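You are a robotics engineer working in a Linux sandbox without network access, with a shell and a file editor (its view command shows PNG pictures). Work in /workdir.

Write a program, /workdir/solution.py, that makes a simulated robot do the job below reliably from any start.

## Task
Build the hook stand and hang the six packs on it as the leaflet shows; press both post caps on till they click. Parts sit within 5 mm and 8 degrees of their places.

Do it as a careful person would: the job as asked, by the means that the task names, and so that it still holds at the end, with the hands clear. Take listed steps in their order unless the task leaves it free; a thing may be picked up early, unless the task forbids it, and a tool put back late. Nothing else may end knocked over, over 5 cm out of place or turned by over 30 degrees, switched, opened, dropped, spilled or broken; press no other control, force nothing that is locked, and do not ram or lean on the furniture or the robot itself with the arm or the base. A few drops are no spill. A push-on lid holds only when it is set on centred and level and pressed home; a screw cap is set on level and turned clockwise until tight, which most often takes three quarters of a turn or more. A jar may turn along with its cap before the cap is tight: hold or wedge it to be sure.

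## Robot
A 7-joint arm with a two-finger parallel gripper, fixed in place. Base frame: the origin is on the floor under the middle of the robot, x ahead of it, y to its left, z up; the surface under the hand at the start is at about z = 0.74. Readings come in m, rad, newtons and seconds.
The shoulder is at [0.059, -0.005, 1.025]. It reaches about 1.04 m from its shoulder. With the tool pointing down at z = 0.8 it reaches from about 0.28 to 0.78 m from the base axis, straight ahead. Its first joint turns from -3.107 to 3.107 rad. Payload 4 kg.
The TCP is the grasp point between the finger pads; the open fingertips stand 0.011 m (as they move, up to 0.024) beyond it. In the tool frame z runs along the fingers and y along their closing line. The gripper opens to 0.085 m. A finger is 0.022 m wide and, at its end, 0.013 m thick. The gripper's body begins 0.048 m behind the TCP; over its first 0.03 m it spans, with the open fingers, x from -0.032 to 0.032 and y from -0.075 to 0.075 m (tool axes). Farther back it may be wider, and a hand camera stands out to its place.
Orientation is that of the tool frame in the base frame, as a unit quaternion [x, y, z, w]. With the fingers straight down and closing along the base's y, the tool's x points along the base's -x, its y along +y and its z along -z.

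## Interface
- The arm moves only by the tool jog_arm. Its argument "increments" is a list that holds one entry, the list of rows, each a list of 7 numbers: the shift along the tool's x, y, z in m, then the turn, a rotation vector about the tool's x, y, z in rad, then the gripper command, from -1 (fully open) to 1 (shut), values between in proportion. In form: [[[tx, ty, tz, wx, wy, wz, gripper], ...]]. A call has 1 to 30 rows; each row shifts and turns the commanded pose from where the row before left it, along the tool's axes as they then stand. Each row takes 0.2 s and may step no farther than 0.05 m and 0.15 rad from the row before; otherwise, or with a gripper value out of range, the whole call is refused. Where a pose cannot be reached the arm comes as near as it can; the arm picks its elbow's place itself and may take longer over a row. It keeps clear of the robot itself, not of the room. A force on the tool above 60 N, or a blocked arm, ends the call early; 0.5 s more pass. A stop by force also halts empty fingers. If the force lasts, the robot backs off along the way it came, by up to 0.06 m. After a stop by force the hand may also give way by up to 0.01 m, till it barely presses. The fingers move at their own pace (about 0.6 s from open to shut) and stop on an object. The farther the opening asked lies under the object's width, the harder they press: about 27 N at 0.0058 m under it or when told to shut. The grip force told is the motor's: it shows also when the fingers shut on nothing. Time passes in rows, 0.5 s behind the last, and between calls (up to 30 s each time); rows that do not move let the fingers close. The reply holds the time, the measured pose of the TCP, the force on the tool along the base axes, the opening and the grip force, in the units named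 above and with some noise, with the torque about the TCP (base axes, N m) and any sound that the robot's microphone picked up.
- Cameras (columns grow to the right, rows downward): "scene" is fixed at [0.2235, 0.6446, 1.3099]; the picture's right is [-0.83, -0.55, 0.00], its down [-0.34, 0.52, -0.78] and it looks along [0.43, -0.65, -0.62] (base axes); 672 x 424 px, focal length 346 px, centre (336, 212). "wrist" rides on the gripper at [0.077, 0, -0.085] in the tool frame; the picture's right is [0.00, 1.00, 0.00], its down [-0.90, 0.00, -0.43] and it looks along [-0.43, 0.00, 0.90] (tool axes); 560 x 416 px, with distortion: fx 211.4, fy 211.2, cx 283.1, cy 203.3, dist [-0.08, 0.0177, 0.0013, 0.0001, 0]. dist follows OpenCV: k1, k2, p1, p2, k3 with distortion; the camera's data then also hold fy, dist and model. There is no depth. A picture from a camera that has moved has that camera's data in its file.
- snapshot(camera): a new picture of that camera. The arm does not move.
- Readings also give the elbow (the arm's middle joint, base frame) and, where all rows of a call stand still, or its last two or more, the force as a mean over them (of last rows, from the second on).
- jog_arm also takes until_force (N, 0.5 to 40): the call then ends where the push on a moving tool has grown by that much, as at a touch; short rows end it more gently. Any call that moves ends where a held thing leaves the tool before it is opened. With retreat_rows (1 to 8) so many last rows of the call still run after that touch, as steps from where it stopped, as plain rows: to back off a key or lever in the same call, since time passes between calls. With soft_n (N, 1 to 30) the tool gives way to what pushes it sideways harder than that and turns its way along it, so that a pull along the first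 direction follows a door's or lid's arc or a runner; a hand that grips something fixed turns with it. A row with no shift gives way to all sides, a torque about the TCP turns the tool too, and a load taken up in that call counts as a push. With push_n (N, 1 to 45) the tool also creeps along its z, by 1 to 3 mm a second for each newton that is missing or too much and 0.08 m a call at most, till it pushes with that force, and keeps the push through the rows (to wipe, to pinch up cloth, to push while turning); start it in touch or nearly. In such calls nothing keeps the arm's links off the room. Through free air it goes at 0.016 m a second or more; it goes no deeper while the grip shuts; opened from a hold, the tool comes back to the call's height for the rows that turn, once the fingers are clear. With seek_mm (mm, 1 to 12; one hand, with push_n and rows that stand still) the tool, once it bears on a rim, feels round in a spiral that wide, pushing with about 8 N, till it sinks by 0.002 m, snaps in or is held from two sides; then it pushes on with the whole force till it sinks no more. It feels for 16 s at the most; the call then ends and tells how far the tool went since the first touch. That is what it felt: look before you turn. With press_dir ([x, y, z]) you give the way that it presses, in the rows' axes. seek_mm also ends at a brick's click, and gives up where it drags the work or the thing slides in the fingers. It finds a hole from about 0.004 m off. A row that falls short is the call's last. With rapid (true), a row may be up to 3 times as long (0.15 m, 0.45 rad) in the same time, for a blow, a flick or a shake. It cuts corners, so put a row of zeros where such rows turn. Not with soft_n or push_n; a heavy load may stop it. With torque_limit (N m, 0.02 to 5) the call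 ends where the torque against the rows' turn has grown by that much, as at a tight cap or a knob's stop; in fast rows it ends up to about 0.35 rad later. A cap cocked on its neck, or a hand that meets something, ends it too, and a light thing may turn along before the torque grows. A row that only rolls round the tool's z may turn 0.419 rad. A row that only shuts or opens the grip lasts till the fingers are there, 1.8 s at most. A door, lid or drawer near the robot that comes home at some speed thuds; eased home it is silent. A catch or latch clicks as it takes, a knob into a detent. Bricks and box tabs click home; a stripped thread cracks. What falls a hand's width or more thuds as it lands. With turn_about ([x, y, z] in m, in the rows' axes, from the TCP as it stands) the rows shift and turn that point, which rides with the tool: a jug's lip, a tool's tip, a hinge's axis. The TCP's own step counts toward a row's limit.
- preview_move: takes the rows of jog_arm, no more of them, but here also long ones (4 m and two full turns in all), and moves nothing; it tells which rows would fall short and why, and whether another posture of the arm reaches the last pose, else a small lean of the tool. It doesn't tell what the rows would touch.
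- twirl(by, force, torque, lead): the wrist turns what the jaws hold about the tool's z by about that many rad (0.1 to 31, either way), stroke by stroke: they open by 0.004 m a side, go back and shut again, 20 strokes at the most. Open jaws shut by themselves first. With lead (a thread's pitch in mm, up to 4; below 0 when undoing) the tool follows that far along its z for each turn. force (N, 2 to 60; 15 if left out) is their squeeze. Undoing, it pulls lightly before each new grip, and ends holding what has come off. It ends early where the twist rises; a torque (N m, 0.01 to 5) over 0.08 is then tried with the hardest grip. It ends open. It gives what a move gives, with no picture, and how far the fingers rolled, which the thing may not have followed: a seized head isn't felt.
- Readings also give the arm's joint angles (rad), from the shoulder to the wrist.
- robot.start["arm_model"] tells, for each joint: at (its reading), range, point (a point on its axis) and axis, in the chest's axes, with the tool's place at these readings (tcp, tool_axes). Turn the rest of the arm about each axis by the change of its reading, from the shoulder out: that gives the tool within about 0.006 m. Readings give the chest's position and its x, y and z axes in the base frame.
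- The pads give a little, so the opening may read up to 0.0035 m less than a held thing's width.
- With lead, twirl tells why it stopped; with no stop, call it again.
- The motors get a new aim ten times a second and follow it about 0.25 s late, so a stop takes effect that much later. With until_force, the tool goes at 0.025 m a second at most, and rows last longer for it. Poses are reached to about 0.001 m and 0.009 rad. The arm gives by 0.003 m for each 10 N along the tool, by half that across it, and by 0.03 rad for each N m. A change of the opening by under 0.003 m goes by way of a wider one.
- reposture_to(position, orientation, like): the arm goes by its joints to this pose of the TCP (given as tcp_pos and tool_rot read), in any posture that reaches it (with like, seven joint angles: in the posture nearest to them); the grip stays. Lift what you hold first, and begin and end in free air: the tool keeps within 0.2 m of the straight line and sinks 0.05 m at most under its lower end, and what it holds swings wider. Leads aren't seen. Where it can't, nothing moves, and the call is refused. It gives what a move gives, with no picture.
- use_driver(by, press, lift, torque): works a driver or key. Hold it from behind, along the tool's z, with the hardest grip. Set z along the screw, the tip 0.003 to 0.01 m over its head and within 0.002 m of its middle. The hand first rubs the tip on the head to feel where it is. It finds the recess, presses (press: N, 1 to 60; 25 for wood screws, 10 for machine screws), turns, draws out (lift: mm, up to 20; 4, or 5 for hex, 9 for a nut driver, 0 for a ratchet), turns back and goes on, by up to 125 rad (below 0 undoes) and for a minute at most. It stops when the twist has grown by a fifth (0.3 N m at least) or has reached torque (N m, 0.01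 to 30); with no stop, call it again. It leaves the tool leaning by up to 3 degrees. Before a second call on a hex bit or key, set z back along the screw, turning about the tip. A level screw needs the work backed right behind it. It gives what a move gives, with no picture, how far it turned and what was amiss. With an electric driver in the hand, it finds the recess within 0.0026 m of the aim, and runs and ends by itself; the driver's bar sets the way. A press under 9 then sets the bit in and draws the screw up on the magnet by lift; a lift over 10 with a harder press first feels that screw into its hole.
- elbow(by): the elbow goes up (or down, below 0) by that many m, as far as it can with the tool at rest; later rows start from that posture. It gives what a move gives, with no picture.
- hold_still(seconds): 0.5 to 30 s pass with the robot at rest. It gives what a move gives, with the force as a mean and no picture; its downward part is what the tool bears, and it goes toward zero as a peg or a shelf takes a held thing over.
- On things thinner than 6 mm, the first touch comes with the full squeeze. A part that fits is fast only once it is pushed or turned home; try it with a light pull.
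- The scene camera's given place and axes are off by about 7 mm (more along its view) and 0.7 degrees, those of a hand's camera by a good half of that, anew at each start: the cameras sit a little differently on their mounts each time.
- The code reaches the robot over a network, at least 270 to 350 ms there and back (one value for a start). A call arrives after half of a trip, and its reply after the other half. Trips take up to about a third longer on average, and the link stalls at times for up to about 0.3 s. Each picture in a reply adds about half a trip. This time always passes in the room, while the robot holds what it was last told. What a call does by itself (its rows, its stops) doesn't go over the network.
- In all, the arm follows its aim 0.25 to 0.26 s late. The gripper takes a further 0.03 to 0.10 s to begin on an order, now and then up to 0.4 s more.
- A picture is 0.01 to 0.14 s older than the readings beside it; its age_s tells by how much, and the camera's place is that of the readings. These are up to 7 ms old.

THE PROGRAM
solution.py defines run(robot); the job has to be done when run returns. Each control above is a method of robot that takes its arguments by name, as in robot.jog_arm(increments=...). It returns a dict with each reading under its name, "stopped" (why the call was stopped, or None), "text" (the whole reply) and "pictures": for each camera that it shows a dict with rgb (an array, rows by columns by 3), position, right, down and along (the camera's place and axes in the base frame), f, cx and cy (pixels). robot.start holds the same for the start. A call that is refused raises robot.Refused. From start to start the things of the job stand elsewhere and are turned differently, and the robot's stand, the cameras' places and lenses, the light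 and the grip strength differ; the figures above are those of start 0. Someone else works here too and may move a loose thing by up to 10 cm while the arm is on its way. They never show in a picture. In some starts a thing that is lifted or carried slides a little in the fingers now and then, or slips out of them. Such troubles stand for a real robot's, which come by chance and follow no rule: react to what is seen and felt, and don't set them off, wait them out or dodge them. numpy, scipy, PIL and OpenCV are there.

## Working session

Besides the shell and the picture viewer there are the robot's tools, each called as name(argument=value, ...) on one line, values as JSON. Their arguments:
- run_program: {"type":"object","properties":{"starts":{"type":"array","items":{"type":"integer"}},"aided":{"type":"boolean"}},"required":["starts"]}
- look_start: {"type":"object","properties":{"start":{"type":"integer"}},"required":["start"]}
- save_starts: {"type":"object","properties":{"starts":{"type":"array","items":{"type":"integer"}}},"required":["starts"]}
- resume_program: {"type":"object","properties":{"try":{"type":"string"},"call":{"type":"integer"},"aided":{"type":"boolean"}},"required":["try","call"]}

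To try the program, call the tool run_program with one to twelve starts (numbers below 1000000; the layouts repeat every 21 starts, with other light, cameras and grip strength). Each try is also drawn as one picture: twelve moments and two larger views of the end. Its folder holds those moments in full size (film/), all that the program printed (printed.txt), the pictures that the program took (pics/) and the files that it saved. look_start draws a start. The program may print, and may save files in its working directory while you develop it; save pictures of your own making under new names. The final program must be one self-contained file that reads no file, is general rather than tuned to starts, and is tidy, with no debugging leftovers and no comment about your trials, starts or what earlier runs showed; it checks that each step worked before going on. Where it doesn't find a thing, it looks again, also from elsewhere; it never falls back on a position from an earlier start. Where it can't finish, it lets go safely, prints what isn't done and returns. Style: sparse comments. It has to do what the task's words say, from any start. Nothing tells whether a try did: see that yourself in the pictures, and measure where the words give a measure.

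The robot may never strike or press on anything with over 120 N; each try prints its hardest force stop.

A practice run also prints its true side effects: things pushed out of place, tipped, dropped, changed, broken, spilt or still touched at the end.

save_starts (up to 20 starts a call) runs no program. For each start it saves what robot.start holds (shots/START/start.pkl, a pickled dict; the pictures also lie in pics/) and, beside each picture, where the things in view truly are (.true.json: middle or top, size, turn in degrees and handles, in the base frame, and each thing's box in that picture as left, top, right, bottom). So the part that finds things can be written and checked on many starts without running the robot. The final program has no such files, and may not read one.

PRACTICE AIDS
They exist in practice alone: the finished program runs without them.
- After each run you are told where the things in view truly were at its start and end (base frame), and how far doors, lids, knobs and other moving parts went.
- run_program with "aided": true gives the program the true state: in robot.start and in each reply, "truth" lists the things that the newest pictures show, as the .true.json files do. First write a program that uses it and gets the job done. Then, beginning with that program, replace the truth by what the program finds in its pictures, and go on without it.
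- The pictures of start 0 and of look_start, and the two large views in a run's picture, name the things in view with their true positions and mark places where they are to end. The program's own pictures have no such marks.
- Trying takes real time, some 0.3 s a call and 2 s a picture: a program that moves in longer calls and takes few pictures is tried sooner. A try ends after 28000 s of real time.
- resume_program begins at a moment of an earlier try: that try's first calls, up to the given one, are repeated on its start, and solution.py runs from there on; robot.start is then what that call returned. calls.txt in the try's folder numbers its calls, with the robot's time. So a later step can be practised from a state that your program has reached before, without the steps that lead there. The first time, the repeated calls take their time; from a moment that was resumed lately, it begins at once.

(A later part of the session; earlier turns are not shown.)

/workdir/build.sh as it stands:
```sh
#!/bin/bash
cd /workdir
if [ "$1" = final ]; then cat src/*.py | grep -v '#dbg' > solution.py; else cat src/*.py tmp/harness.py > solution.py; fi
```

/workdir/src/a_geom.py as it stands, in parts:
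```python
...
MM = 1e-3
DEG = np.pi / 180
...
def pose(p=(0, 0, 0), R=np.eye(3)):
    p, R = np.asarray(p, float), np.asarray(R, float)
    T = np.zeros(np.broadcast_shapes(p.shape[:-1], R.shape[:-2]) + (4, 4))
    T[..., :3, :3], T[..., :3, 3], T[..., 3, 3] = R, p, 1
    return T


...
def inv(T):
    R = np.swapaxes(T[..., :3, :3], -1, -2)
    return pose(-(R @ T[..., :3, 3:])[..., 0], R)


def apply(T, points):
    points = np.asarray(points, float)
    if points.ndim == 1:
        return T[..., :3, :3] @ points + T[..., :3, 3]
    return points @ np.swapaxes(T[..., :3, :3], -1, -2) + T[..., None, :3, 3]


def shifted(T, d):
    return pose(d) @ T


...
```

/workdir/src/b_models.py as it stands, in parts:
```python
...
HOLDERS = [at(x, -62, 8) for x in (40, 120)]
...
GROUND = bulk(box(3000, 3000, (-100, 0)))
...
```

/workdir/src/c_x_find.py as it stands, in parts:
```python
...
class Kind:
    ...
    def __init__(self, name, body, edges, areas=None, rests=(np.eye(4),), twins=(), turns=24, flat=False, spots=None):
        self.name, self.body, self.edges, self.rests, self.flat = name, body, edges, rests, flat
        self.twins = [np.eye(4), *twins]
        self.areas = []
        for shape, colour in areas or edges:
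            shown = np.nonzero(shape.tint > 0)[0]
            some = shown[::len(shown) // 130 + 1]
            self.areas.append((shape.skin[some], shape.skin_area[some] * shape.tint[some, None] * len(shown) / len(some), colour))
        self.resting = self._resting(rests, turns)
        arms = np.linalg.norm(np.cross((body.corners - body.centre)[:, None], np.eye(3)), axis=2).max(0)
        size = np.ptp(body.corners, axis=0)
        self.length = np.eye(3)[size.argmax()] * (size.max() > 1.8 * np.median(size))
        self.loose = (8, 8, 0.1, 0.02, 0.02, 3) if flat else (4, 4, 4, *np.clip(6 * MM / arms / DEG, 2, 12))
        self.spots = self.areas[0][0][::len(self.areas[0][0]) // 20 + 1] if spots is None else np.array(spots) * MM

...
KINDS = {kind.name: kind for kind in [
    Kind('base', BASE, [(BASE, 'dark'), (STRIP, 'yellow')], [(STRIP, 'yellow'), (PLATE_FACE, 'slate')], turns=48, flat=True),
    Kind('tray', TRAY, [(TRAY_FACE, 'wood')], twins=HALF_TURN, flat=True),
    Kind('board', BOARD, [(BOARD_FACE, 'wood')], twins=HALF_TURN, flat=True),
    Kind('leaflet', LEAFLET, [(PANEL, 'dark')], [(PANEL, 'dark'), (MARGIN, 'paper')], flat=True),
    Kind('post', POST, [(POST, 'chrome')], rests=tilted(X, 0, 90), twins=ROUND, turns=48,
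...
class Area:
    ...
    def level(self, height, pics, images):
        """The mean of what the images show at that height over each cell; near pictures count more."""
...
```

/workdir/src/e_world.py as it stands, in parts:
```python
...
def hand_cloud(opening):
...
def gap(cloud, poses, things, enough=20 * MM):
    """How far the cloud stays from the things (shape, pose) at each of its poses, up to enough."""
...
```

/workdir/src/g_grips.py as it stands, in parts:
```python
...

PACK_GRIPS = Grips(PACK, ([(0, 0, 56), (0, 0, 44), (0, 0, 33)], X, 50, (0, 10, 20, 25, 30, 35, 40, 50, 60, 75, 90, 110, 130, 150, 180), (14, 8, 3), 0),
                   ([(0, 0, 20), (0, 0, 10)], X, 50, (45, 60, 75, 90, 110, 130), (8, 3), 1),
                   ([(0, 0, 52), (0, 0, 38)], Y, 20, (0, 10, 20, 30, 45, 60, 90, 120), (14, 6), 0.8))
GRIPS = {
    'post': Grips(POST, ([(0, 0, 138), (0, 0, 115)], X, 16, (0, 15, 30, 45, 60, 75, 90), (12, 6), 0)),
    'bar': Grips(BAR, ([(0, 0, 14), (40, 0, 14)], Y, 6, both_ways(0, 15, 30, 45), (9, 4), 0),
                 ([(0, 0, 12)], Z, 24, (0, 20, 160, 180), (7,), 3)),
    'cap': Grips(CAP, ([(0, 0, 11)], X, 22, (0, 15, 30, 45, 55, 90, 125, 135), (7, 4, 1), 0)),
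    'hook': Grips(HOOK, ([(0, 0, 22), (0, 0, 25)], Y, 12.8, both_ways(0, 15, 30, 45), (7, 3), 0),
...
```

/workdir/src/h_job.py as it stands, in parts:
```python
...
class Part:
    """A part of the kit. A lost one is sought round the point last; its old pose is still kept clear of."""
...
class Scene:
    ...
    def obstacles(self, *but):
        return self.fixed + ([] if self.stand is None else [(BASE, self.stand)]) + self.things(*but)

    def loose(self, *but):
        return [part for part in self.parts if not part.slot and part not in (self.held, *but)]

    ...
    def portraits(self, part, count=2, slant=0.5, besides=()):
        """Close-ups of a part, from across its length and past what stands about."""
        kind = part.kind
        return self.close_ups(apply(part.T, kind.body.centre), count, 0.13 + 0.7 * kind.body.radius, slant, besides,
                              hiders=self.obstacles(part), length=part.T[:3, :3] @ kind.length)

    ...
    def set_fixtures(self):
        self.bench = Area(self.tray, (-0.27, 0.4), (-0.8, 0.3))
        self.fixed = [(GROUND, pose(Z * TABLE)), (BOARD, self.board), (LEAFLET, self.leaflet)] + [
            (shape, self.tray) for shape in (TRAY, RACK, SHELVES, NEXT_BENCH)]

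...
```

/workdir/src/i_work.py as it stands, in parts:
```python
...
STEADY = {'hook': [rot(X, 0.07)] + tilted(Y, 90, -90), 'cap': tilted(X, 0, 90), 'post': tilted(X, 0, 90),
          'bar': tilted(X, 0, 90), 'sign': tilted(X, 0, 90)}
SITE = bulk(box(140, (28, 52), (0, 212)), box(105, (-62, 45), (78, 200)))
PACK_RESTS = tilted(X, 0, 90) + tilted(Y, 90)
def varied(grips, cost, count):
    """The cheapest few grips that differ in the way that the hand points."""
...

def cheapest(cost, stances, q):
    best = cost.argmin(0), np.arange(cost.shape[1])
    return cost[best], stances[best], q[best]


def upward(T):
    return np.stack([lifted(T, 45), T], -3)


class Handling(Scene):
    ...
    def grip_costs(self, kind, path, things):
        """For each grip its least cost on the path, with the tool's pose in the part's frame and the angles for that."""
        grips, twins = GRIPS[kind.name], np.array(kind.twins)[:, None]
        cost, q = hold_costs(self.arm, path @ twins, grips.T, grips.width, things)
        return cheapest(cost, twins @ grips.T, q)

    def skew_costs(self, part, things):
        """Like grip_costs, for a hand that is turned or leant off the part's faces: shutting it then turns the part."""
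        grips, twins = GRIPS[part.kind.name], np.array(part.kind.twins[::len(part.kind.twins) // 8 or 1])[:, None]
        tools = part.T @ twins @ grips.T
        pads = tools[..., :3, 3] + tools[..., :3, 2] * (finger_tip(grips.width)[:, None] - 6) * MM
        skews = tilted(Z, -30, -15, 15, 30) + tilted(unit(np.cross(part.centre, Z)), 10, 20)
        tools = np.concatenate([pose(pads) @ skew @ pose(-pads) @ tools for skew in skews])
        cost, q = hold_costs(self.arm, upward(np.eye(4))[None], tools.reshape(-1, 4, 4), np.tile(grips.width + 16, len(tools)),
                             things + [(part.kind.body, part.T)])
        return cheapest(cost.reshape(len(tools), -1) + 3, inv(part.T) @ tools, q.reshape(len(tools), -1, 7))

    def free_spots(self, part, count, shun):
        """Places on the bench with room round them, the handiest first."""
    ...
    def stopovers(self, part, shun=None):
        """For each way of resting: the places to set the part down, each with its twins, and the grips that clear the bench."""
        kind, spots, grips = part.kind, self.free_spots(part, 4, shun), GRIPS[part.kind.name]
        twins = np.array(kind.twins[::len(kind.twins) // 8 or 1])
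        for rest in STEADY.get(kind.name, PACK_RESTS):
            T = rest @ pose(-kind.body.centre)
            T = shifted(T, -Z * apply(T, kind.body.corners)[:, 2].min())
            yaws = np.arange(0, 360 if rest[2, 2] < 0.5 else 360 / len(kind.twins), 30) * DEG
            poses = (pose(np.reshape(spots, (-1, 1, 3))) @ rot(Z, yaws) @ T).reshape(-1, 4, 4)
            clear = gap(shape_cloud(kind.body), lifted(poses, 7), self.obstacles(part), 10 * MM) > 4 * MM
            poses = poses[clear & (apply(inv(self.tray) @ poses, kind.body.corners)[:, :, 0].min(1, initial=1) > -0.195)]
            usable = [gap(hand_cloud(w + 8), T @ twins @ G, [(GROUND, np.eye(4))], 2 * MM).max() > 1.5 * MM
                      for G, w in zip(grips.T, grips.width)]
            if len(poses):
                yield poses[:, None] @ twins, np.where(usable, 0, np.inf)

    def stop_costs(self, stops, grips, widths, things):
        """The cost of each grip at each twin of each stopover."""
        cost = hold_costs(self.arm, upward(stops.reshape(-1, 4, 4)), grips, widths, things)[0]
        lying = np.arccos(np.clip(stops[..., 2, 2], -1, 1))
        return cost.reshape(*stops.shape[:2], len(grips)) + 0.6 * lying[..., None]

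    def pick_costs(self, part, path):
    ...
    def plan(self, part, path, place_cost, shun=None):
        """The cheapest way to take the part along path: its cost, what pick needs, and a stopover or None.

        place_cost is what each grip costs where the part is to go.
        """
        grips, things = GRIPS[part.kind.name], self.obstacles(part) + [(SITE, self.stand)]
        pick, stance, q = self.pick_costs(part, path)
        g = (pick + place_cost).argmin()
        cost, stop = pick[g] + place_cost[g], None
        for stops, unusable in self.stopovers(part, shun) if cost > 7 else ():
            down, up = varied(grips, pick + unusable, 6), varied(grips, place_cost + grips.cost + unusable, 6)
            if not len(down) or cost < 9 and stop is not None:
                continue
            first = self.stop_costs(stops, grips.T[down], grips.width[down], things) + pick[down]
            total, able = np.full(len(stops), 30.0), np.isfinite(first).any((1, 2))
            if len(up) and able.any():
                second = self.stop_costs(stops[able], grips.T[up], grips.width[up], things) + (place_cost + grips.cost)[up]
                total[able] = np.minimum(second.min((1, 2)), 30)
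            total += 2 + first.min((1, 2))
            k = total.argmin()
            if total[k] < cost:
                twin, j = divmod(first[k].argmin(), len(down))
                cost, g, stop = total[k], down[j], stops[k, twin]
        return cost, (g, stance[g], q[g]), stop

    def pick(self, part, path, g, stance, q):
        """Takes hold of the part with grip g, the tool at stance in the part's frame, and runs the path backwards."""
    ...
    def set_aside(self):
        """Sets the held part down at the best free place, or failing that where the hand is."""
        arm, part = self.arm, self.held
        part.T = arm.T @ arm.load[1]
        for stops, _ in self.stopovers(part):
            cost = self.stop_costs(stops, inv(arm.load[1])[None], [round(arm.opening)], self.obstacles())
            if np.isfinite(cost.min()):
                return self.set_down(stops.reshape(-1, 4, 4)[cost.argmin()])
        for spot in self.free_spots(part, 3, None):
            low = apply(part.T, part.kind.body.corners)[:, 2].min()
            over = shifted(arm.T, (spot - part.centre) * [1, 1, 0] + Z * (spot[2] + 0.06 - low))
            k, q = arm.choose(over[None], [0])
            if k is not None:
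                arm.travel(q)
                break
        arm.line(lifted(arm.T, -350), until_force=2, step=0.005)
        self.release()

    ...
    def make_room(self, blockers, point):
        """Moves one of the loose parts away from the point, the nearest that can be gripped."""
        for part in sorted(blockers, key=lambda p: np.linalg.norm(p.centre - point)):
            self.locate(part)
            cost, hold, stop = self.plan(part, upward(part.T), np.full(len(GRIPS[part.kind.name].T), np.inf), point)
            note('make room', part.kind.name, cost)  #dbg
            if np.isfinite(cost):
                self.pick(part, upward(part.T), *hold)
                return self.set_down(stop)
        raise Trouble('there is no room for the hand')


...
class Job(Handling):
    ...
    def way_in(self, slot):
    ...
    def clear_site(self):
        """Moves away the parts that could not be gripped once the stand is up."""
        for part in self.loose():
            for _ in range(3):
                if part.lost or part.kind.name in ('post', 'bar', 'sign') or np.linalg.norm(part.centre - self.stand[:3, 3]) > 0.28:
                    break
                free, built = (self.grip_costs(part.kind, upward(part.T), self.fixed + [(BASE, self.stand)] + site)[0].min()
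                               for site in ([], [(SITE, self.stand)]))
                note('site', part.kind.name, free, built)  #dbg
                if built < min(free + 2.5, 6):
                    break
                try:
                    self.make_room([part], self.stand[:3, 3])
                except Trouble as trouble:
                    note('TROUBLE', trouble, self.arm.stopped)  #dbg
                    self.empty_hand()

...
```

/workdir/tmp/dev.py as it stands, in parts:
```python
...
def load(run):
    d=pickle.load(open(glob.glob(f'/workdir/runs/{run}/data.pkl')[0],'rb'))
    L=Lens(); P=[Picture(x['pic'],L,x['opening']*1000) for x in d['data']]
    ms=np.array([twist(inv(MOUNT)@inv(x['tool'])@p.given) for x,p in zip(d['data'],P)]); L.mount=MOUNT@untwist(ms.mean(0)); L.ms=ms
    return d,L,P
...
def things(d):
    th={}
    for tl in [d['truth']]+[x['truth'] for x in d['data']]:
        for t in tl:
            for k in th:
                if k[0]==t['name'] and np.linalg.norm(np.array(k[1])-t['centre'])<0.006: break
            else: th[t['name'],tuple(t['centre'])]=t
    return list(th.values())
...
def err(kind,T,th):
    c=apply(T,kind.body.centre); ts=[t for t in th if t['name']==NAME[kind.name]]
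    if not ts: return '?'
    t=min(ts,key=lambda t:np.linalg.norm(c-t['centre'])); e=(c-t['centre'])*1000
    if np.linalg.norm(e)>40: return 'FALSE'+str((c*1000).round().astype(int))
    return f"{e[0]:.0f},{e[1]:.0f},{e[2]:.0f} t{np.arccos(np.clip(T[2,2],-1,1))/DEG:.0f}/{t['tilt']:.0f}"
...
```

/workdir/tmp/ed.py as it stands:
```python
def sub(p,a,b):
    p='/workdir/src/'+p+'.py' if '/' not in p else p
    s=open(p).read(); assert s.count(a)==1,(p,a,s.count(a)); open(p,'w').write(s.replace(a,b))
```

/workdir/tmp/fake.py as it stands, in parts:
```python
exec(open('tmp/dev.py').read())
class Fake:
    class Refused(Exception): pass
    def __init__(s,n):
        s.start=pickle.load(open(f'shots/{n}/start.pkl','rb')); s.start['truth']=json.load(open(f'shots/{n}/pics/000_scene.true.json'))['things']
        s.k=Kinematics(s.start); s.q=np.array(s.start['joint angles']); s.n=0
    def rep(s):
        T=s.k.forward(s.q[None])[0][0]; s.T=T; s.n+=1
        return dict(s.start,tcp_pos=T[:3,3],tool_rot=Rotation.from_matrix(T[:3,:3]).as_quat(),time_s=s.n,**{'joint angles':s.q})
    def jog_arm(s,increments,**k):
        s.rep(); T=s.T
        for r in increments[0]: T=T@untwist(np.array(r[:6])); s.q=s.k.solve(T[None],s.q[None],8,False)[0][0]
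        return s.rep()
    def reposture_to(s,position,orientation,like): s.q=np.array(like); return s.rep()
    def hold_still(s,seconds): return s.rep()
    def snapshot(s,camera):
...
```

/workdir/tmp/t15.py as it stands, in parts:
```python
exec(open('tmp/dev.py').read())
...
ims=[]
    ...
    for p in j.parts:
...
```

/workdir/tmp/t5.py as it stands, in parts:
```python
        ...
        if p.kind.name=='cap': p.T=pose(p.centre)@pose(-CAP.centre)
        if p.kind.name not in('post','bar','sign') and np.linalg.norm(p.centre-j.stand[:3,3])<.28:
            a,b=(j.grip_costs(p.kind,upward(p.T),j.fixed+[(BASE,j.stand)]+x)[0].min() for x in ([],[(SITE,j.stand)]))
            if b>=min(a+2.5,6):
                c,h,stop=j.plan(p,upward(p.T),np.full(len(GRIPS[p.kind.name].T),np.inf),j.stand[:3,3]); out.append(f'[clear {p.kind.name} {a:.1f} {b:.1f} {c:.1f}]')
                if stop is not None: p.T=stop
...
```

```bash
cd /workdir; export OMP_NUM_THREADS=1 OPENBLAS_NUM_THREADS=1; cat > tmp/e.py <<'E'
exec(open('tmp/ed.py').read())
sub('i_work','''        cost, stop = pick[g] + place_cost[g], None
        for stops, unusable in self.stopovers(part, shun) if cost > 7 else ():
            down, up = varied(grips, pick + unusable, 6), varied(grips, place_cost + grips.cost + unusable, 6)
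''','''        cost, stop, onward = pick[g] + place_cost[g] if shun is None else np.inf, None, place_cost + grips.cost
        for stops, unusable in self.stopovers(part, shun) if cost > 7 else ():
            if stops[0, 0, 2, 2] < 0.5:
                onward = np.minimum(place_cost, 8 + self.unusable(part.kind, np.eye(4))) + grips.cost
            down, up = varied(grips, pick + unusable, 6), varied(grips, onward + unusable, 10)
''')
sub('i_work','''things) + (place_cost + grips.cost)[up]''','''things) + onward[up]''')
sub('i_work','''        """For each way of resting: the places to set the part down, each with its twins, and the grips that clear the bench."""
        kind, spots, grips = part.kind, self.free_spots(part, 4, shun), GRIPS[part.kind.name]
        twins = np.array(kind.twins[::len(kind.twins) // 8 or 1])
        for rest in STEADY.get(kind.name, PACK_RESTS):
            T = rest @ pose(-kind.body.centre)
            T = shifted(T, -Z * apply(T, kind.body.corners)[:, 2].min())
''','''        """For each way of resting, the poses in which the part can be set down, each with its twins."""
        kind, spots = part.kind, self.free_spots(part, 4, shun)
        for rest in STEADY.get(kind.name, PACK_RESTS):
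            T = grounded(kind, rest)
''')
sub('i_work','''            usable = [gap(hand_cloud(w + 8), T @ twins @ G, [(GROUND, np.eye(4))], 2 * MM).max() > 1.5 * MM
                      for G, w in zip(grips.T, grips.width)]
            if len(poses):
                yield poses[:, None] @ twins, np.where(usable, 0, np.inf)
''','''            if len(poses):
                yield poses[:, None] @ kind.some_twins
''')
sub('i_work','''        for stops, unusable in self.stopovers(part, shun) if cost > 7 else ():
            if stops[0, 0, 2, 2] < 0.5:
                onward = np.minimum(place_cost, 8 + self.unusable(part.kind, np.eye(4))) + grips.cost
            down, up = varied(grips, pick + unusable, 6), varied(grips, onward + unusable, 10)
''','''        for stops in self.stopovers(part, shun) if cost > 7 else ():
            if stops[0, 0, 2, 2] < 0.5:
                onward = np.minimum(place_cost, 8 + barred(part.kind, np.eye(4))) + grips.cost
            unusable = barred(part.kind, stops[0, 0])
            down, up = varied(grips, pick + unusable, 6), varied(grips, onward + unusable, 10)
''')
sub('i_work','''        for stops, _ in self.stopovers(part):''','''        for stops in self.stopovers(part):''')
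sub('i_work','''def cheapest(''','''def grounded(kind, T):
    """T with the part's middle over the origin and its lowest point at that level."""
    T = pose(R=T[:3, :3]) @ pose(-kind.body.centre)
    return shifted(T, -Z * apply(T, kind.body.corners)[:, 2].min())


def barred(kind, T):
    """For each grip inf if the bench is in its way when the part rests as at T, else 0."""
    grips, poses = GRIPS[kind.name], grounded(kind, T) @ kind.some_twins
    room = [gap(hand_cloud(w + 8), poses @ G, [(GROUND, np.eye(4))], 2 * MM).max() for G, w in zip(grips.T, grips.width)]
    return np.where(np.array(room) > 1.5 * MM, 0, np.inf)


def cheapest(''')
sub('i_work','''np.array(part.kind.twins[::len(part.kind.twins) // 8 or 1])[:, None]''','''part.kind.some_twins[:, None]''')
sub('c_x_find','''        self.twins = [np.eye(4), *twins]
''','''        self.twins = np.array([np.eye(4), *twins])
        self.some_twins = self.twins[::len(self.twins) // 8 or 1]
''')
sub('i_work','''np.array(kind.twins)[:, None]
''','''kind.twins[:, None]
''')
sub('i_work','''np.full(len(GRIPS[part.kind.name].T), np.inf), point)''','''np.zeros(len(GRIPS[part.kind.name].T)), point)''')
sub('i_work',''' or np.linalg.norm(part.centre - self.stand[:3, 3]) > 0.28:''',''':''')
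sub('i_work','''                if built < min(free + 2.5, 6):''','''                if built <= free + 2.5:''')
s=open('tmp/t5.py').read().replace(" and np.linalg.norm(p.centre-j.stand[:3,3])<.28","").replace("np.full(len(GRIPS[p.kind.name].T),np.inf)","np.zeros(len(GRIPS[p.kind.name].T))").replace("b>=min(a+2.5,6)","b>a+2.5")
open('tmp/t5.py','w').write(s)
E
python tmp/e.py;  (python tmp/t5.py "(2,)" > tmp/o1 2>&1 &  python tmp/t5.py "(14,)" > tmp/o2 2>&1; wait); cat tmp/o1 tmp/o2; python tmp/t15.py "((14,'green'),)"
```

```text
2 110 po48:0.2@0 po46:0.2@0 ba50:2.0@15 ca36:0.7@0 ca36:0.8@0 ho59:1.3@0 ho66:1.3@0 ho57:16.3R@105>6.4@60>1.0@0 bl32:0.9@10 or24:2.4@0 gr12:2.5@30 bl65:1.2@0 or34:2.5@30 gr17:2.6@0 si27:0.4@0
14 116 po48:0.2@0 po48:0.3@0 ba50:0.7@0 ca36:1.1@0 ca36:1.1@0 ho57:16.5R@75>7.5@60>1.5@0 ho54:34.9R@90>34.9@90>34.9@90>34.9@90 bl29:1.0@10 or30:1.8@30 gr44:1.8@30 bl49:0.6@0 or73:2.1@0 gr103:inf@0 si27:0.5@0
14 green -0,-1,0 t0/0 [-180.  -85.   49.] [0.355 0.29  0.789] 110 0.4
14 green 2,-1,1 t95/90 [216. 139.  11.] [0.751 0.515 0.751] 5 3.6Traceback (most recent call last):
  File "/workdir/tmp/t15.py", line 16, in <module>
    tile(ims,4)
    ~~~~^^^^^^^
  File "<string>", line 33, in tile
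ValueError: max() iterable argument is empty
```

```bash
cd /workdir; export OMP_NUM_THREADS=1 OPENBLAS_NUM_THREADS=1; cat > tmp/t17.py <<'E'
exec(open('tmp/fake.py').read())
SN={id(v):k for k,v in list(globals().items()) if isinstance(v,Shape)}
n=14
F=pickle.load(open(f'tmp/found{n}.pkl','rb')); D=dict(F); j=Job(Fake(n))
j.stand,j.tray,j.board,j.leaflet=[D[k] for k in('base','tray','board','leaflet')]; j.set_fixtures()
th=things(pickle.load(open(f'runs/007_start{n}/data.pkl','rb'))); F=F[:4]+[f for f in F[4:] if 'FALSE' not in err(KINDS[f[0]],f[1],th)]
j.parts=[Part(KINDS['post'],j.board@T) for T in HOLDERS]+[Part(KINDS[k],T) for k,T in F[4:]]
for s in j.slots[:5]:
    p=[p for p in j.parts if p.kind is s.kind and not p.slot][0]; p.T=j.way_in(s)[-1]; p.slot=s; s.part=p
print('stand',apply(inv(j.tray),j.stand[:3,3]),j.stand[:3,3])
for p in j.loose():
    print(p.kind.name,(apply(inv(j.tray),p.centre)*1000).round(),round(p.T[2,2],2),j.pick_costs(p,upward(p.T))[0].min().round(1))
p=[p for p in j.parts if p.kind.name=='hook'][1]
print([(apply(inv(j.tray),s)*1000).round() for s in j.free_spots(p,8,None)])
G=GRIPS['hook']; ang=np.round(np.arctan2(-G.T[:,0,2],-G.T[:,2,2])/DEG)
pc=j.grip_costs(p.kind,j.way_in(j.slots[6]),j.obstacles())[0]; print('place',np.unique(ang[np.isfinite(pc)]))
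for stops in j.stopovers(p):
    b=barred(p.kind,stops[0,0]); on=np.minimum(pc,8+barred(p.kind,np.eye(4)))+G.cost; up=varied(G,on+b,10)
    c=j.stop_costs(stops,G.T[up],G.width[up],j.obstacles(p)+[(SITE,j.stand)]); print(len(stops),ang[up],np.isfinite(c).sum((0,1)))
E
python tmp/t17.py
```

```text
stand [ 0.02  -0.322 -0.   ] [0.555 0.054 0.74 ]
sign [  13. -587.   60.] 0.99 0.2
blue [-91.   6.  57.] 1.0 0.3
blue [ -6. -25.  56.] 1.0 0.4
green [-180.  -85.   49.] 1.0 0.4
green [216. 139.  11.] -0.08 3.6
orange [-187.   16.   50.] 1.0 0.4
orange [-139.  174.   49.] 1.0 0.5
hook [-80. -71.  20.] 0.1 1.6
hook [  32. -131.   11.] -0.0 1.5
[array([-160., -180.,   -0.]), array([-160., -420.,    0.]), array([ -40., -440.,   -0.]), array([  20., -160.,   -0.]), array([-160., -740.,   -0.]), array([ -80., -740.,    0.]), array([-160., -260.,    0.]), array([  0., -80.,   8.])]
place [-15.  -0.  15.  30.  40.  45.]
23 [ -0.  -0.  15.  15. -15. -15.  30.  30.  -0.  -0.] [13 14  9 11  7  7  3  7 19 14]
21 [-30. -40. -45. -60.] [0 1 1 2]
21 [30. 40. 45. 60.] [1 2 2 3]
```

```bash
cd /workdir; export OMP_NUM_THREADS=1 OPENBLAS_NUM_THREADS=1; cat > tmp/e.py <<'E'
exec(open('tmp/ed.py').read())
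sub('i_work','''        kind, spots = part.kind, self.free_spots(part, 4, shun)
        for rest in STEADY.get(kind.name, PACK_RESTS):
''','''        kind = part.kind
        for spots, rest in itertools.product(np.array_split(self.free_spots(part, 16, shun), 4), STEADY.get(kind.name, PACK_RESTS)):
''')
sub('i_work','''        for stops in self.stopovers(part, shun) if cost > 7 else ():
            if stops[0, 0, 2, 2] < 0.5:
                onward = np.minimum(place_cost, 8 + barred(part.kind, np.eye(4))) + grips.cost
            unusable''','''        indirect = np.minimum(place_cost, 8 + barred(part.kind, np.eye(4))) if cost > 7 else None
        for tried, stops in enumerate(self.stopovers(part, shun) if cost > 7 else ()):
            if cost < (9 if tried < 3 else 20) and tried:
                break
            onward = (place_cost if stops[0, 0, 2, 2] > 0.5 else indirect) + grips.cost
            unusable''')
sub('i_work','''        cost, stop, onward = pick[g] + place_cost[g] if shun is None else np.inf, None, place_cost + grips.cost
''','''        cost, stop = pick[g] + place_cost[g] if shun is None else np.inf, None
''')
sub('i_work','''            if not len(down) or cost < 9 and stop is not None:''','''            if not len(down):''')
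E
python tmp/e.py;  (python tmp/t5.py "(18,)" > tmp/o1 2>&1 &  python tmp/t5.py "(14,)" > tmp/o2 2>&1; wait); cat tmp/o1 tmp/o2; ./build.sh; python -c "import solution"
```

```text
18 108 po48:0.2@0 po46:0.2@0 ba50:2.3@0 ca36:1.3@15 ca36:1.8@15 ho59:0.9@0 ho66:1.8@0 bl32:1.5@10 or10:2.1@0 gr6:2.9@10 bl66:2.0@35 or13:2.6@0 gr9:17.4R@75>7.7@75>2.1@10 si27:0.4@0
14 116 po48:0.2@0 po48:0.3@0 ba50:0.7@0 ca36:1.1@0 ca36:1.1@0 ho57:16.1R@90>6.9@60>1.2@0 ho54:16.5R@75>7.2@60>1.5@0 bl29:1.0@10 or30:1.8@30 gr44:1.8@30 bl49:0.6@0 or73:2.1@0 gr103:inf@0 si27:0.5@0
```

```bash
cd /workdir; export OMP_NUM_THREADS=1 OPENBLAS_NUM_THREADS=1; head -10 tmp/t17.py > tmp/t18.py; cat >> tmp/t18.py <<'E'
p=[p for p in j.parts if p.kind.name=='green'][1]; G=GRIPS['green']; c,st,q=j.pick_costs(p,upward(p.T)); print(p.T.round(2))
for g in np.nonzero(np.isfinite(c))[0]: print(g,c[g].round(1),G.width[g],(G.T[g,:3,3]*1000).round(),G.T[g,:3,2].round(2),G.T[g,:3,0].round(2),(p.T@st[g])[:3,2].round(2),[barred(p.kind,r)[g] for r in PACK_RESTS])
print(j.plan(p,upward(p.T),np.full(len(c),np.inf))[0])
E
python tmp/t18.py
```

```text
stand [ 0.02  -0.322 -0.   ] [0.555 0.054 0.74 ]
[[-0.36  0.08  0.93  0.71]
 [ 0.93  0.03  0.36  0.5 ]
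 [-0.    1.   -0.08  0.76]
 [ 0.    0.    0.    1.  ]]
66 4.1 50 [  0. -14.  44.] [0.   0.77 0.64] [ 0.   -0.64  0.77] [ 0.54  0.21 -0.82] [np.float64(inf), np.float64(0.0), np.float64(inf)]
67 4.0 50 [  0. -14.  44.] [0.   0.77 0.64] [ 0.    0.64 -0.77] [ 0.54  0.21 -0.82] [np.float64(inf), np.float64(0.0), np.float64(inf)]
121 3.7 50 [  0. -14.  32.] [0.   0.77 0.64] [ 0.   -0.64  0.77] [ 0.54  0.21 -0.82] [np.float64(inf), np.float64(0.0), np.float64(inf)]
122 3.6 50 [  0. -14.  32.] [0.   0.77 0.64] [ 0.    0.64 -0.77] [ 0.54  0.21 -0.82] [np.float64(inf), np.float64(0.0), np.float64(inf)]
177 4.5 50 [  0. -14.  21.] [0.   0.77 0.64] [ 0.   -0.64  0.77] [ 0.54  0.21 -0.82] [np.float64(inf), np.float64(0.0), np.float64(inf)]
178 4.3 50 [  0. -14.  21.] [0.   0.77 0.64] [ 0.    0.64 -0.77] [ 0.54  0.21 -0.82] [np.float64(inf), np.float64(0.0), np.float64(inf)]
inf
```

```bash
cd /workdir; export OMP_NUM_THREADS=1 OPENBLAS_NUM_THREADS=1; cat >> tmp/t18.py <<'E'
for stops in j.stopovers(p):
    b=barred(p.kind,stops[0,0]); down=varied(G,c+b,6)
    if len(down):
        f=j.stop_costs(stops,G.T[down],G.width[down],j.obstacles(p)); print(len(stops),down,np.isfinite(f).sum(), gap(hand_cloud(58),stops[0]@G.T[down[0]],j.fixed[:1])*1000,gap(hand_cloud(50),stops[0]@G.T[down[0]],j.fixed[:1])*1000)
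E
python tmp/t18.py | tail -5
```

```text
inf
10 [122 121] 0 [-49.985   1.854] [-49.985   0.631]
16 [122 121] 0 [-49.979   1.861] [-49.979   0.638]
21 [122 121] 0 [-49.981   1.859] [-49.981   0.636]
19 [122 121] 0 [-49.982   1.857] [-49.982   0.634]
```

```bash
cd /workdir; export OMP_NUM_THREADS=1 OPENBLAS_NUM_THREADS=1; cat > tmp/e.py <<'E'
exec(open('tmp/ed.py').read())
sub('i_work','hand_cloud(w + 8), poses @ G','hand_cloud(w), poses @ G')
sub('g_grips','''(0, 10, 20, 25, 30, 35, 40, 50, 60, 75, 90, 110, 130, 150, 180), (14, 8, 3), 0),
''','''(0, 10, 20, 25, 30, 35, 40, 50, 60, 75, 90, 110, 180), (14, 8, 3), 0),
                   ([(0, -4, 48), (0, -4, 33)], X, 50, (30, 40, 50, 60, 120, 130, 140, 150), (4,), 0.7),
''')
E
python tmp/e.py;  (python tmp/t5.py "(18,)" > tmp/o1 2>&1 &  python tmp/t5.py "(14,)" > tmp/o2 2>&1; wait); cat tmp/o1 tmp/o2; ./build.sh; python -c "import solution"
```

```text
18 109 po48:0.2@0 po46:0.2@0 ba50:2.3@0 ca36:1.3@15 ca36:1.8@15 ho59:0.9@0 ho66:1.8@0 bl36:1.5@10 or10:2.1@0 gr6:2.9@10 bl74:2.0@35 or13:2.6@0 gr9:17.4R@75>7.2@60>2.1@10 si27:0.4@0
14 110 po48:0.2@0 po48:0.3@0 ba50:0.7@0 ca36:1.1@0 ca36:1.1@0 ho57:16.1R@90>6.9@60>1.2@0 ho54:16.5R@75>7.2@60>1.5@0 bl31:1.0@10 or37:1.8@30 gr55:1.8@30 bl53:0.6@0 or85:2.1@0 gr119:11.2R@120>3.5@50 si27:0.5@0
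```

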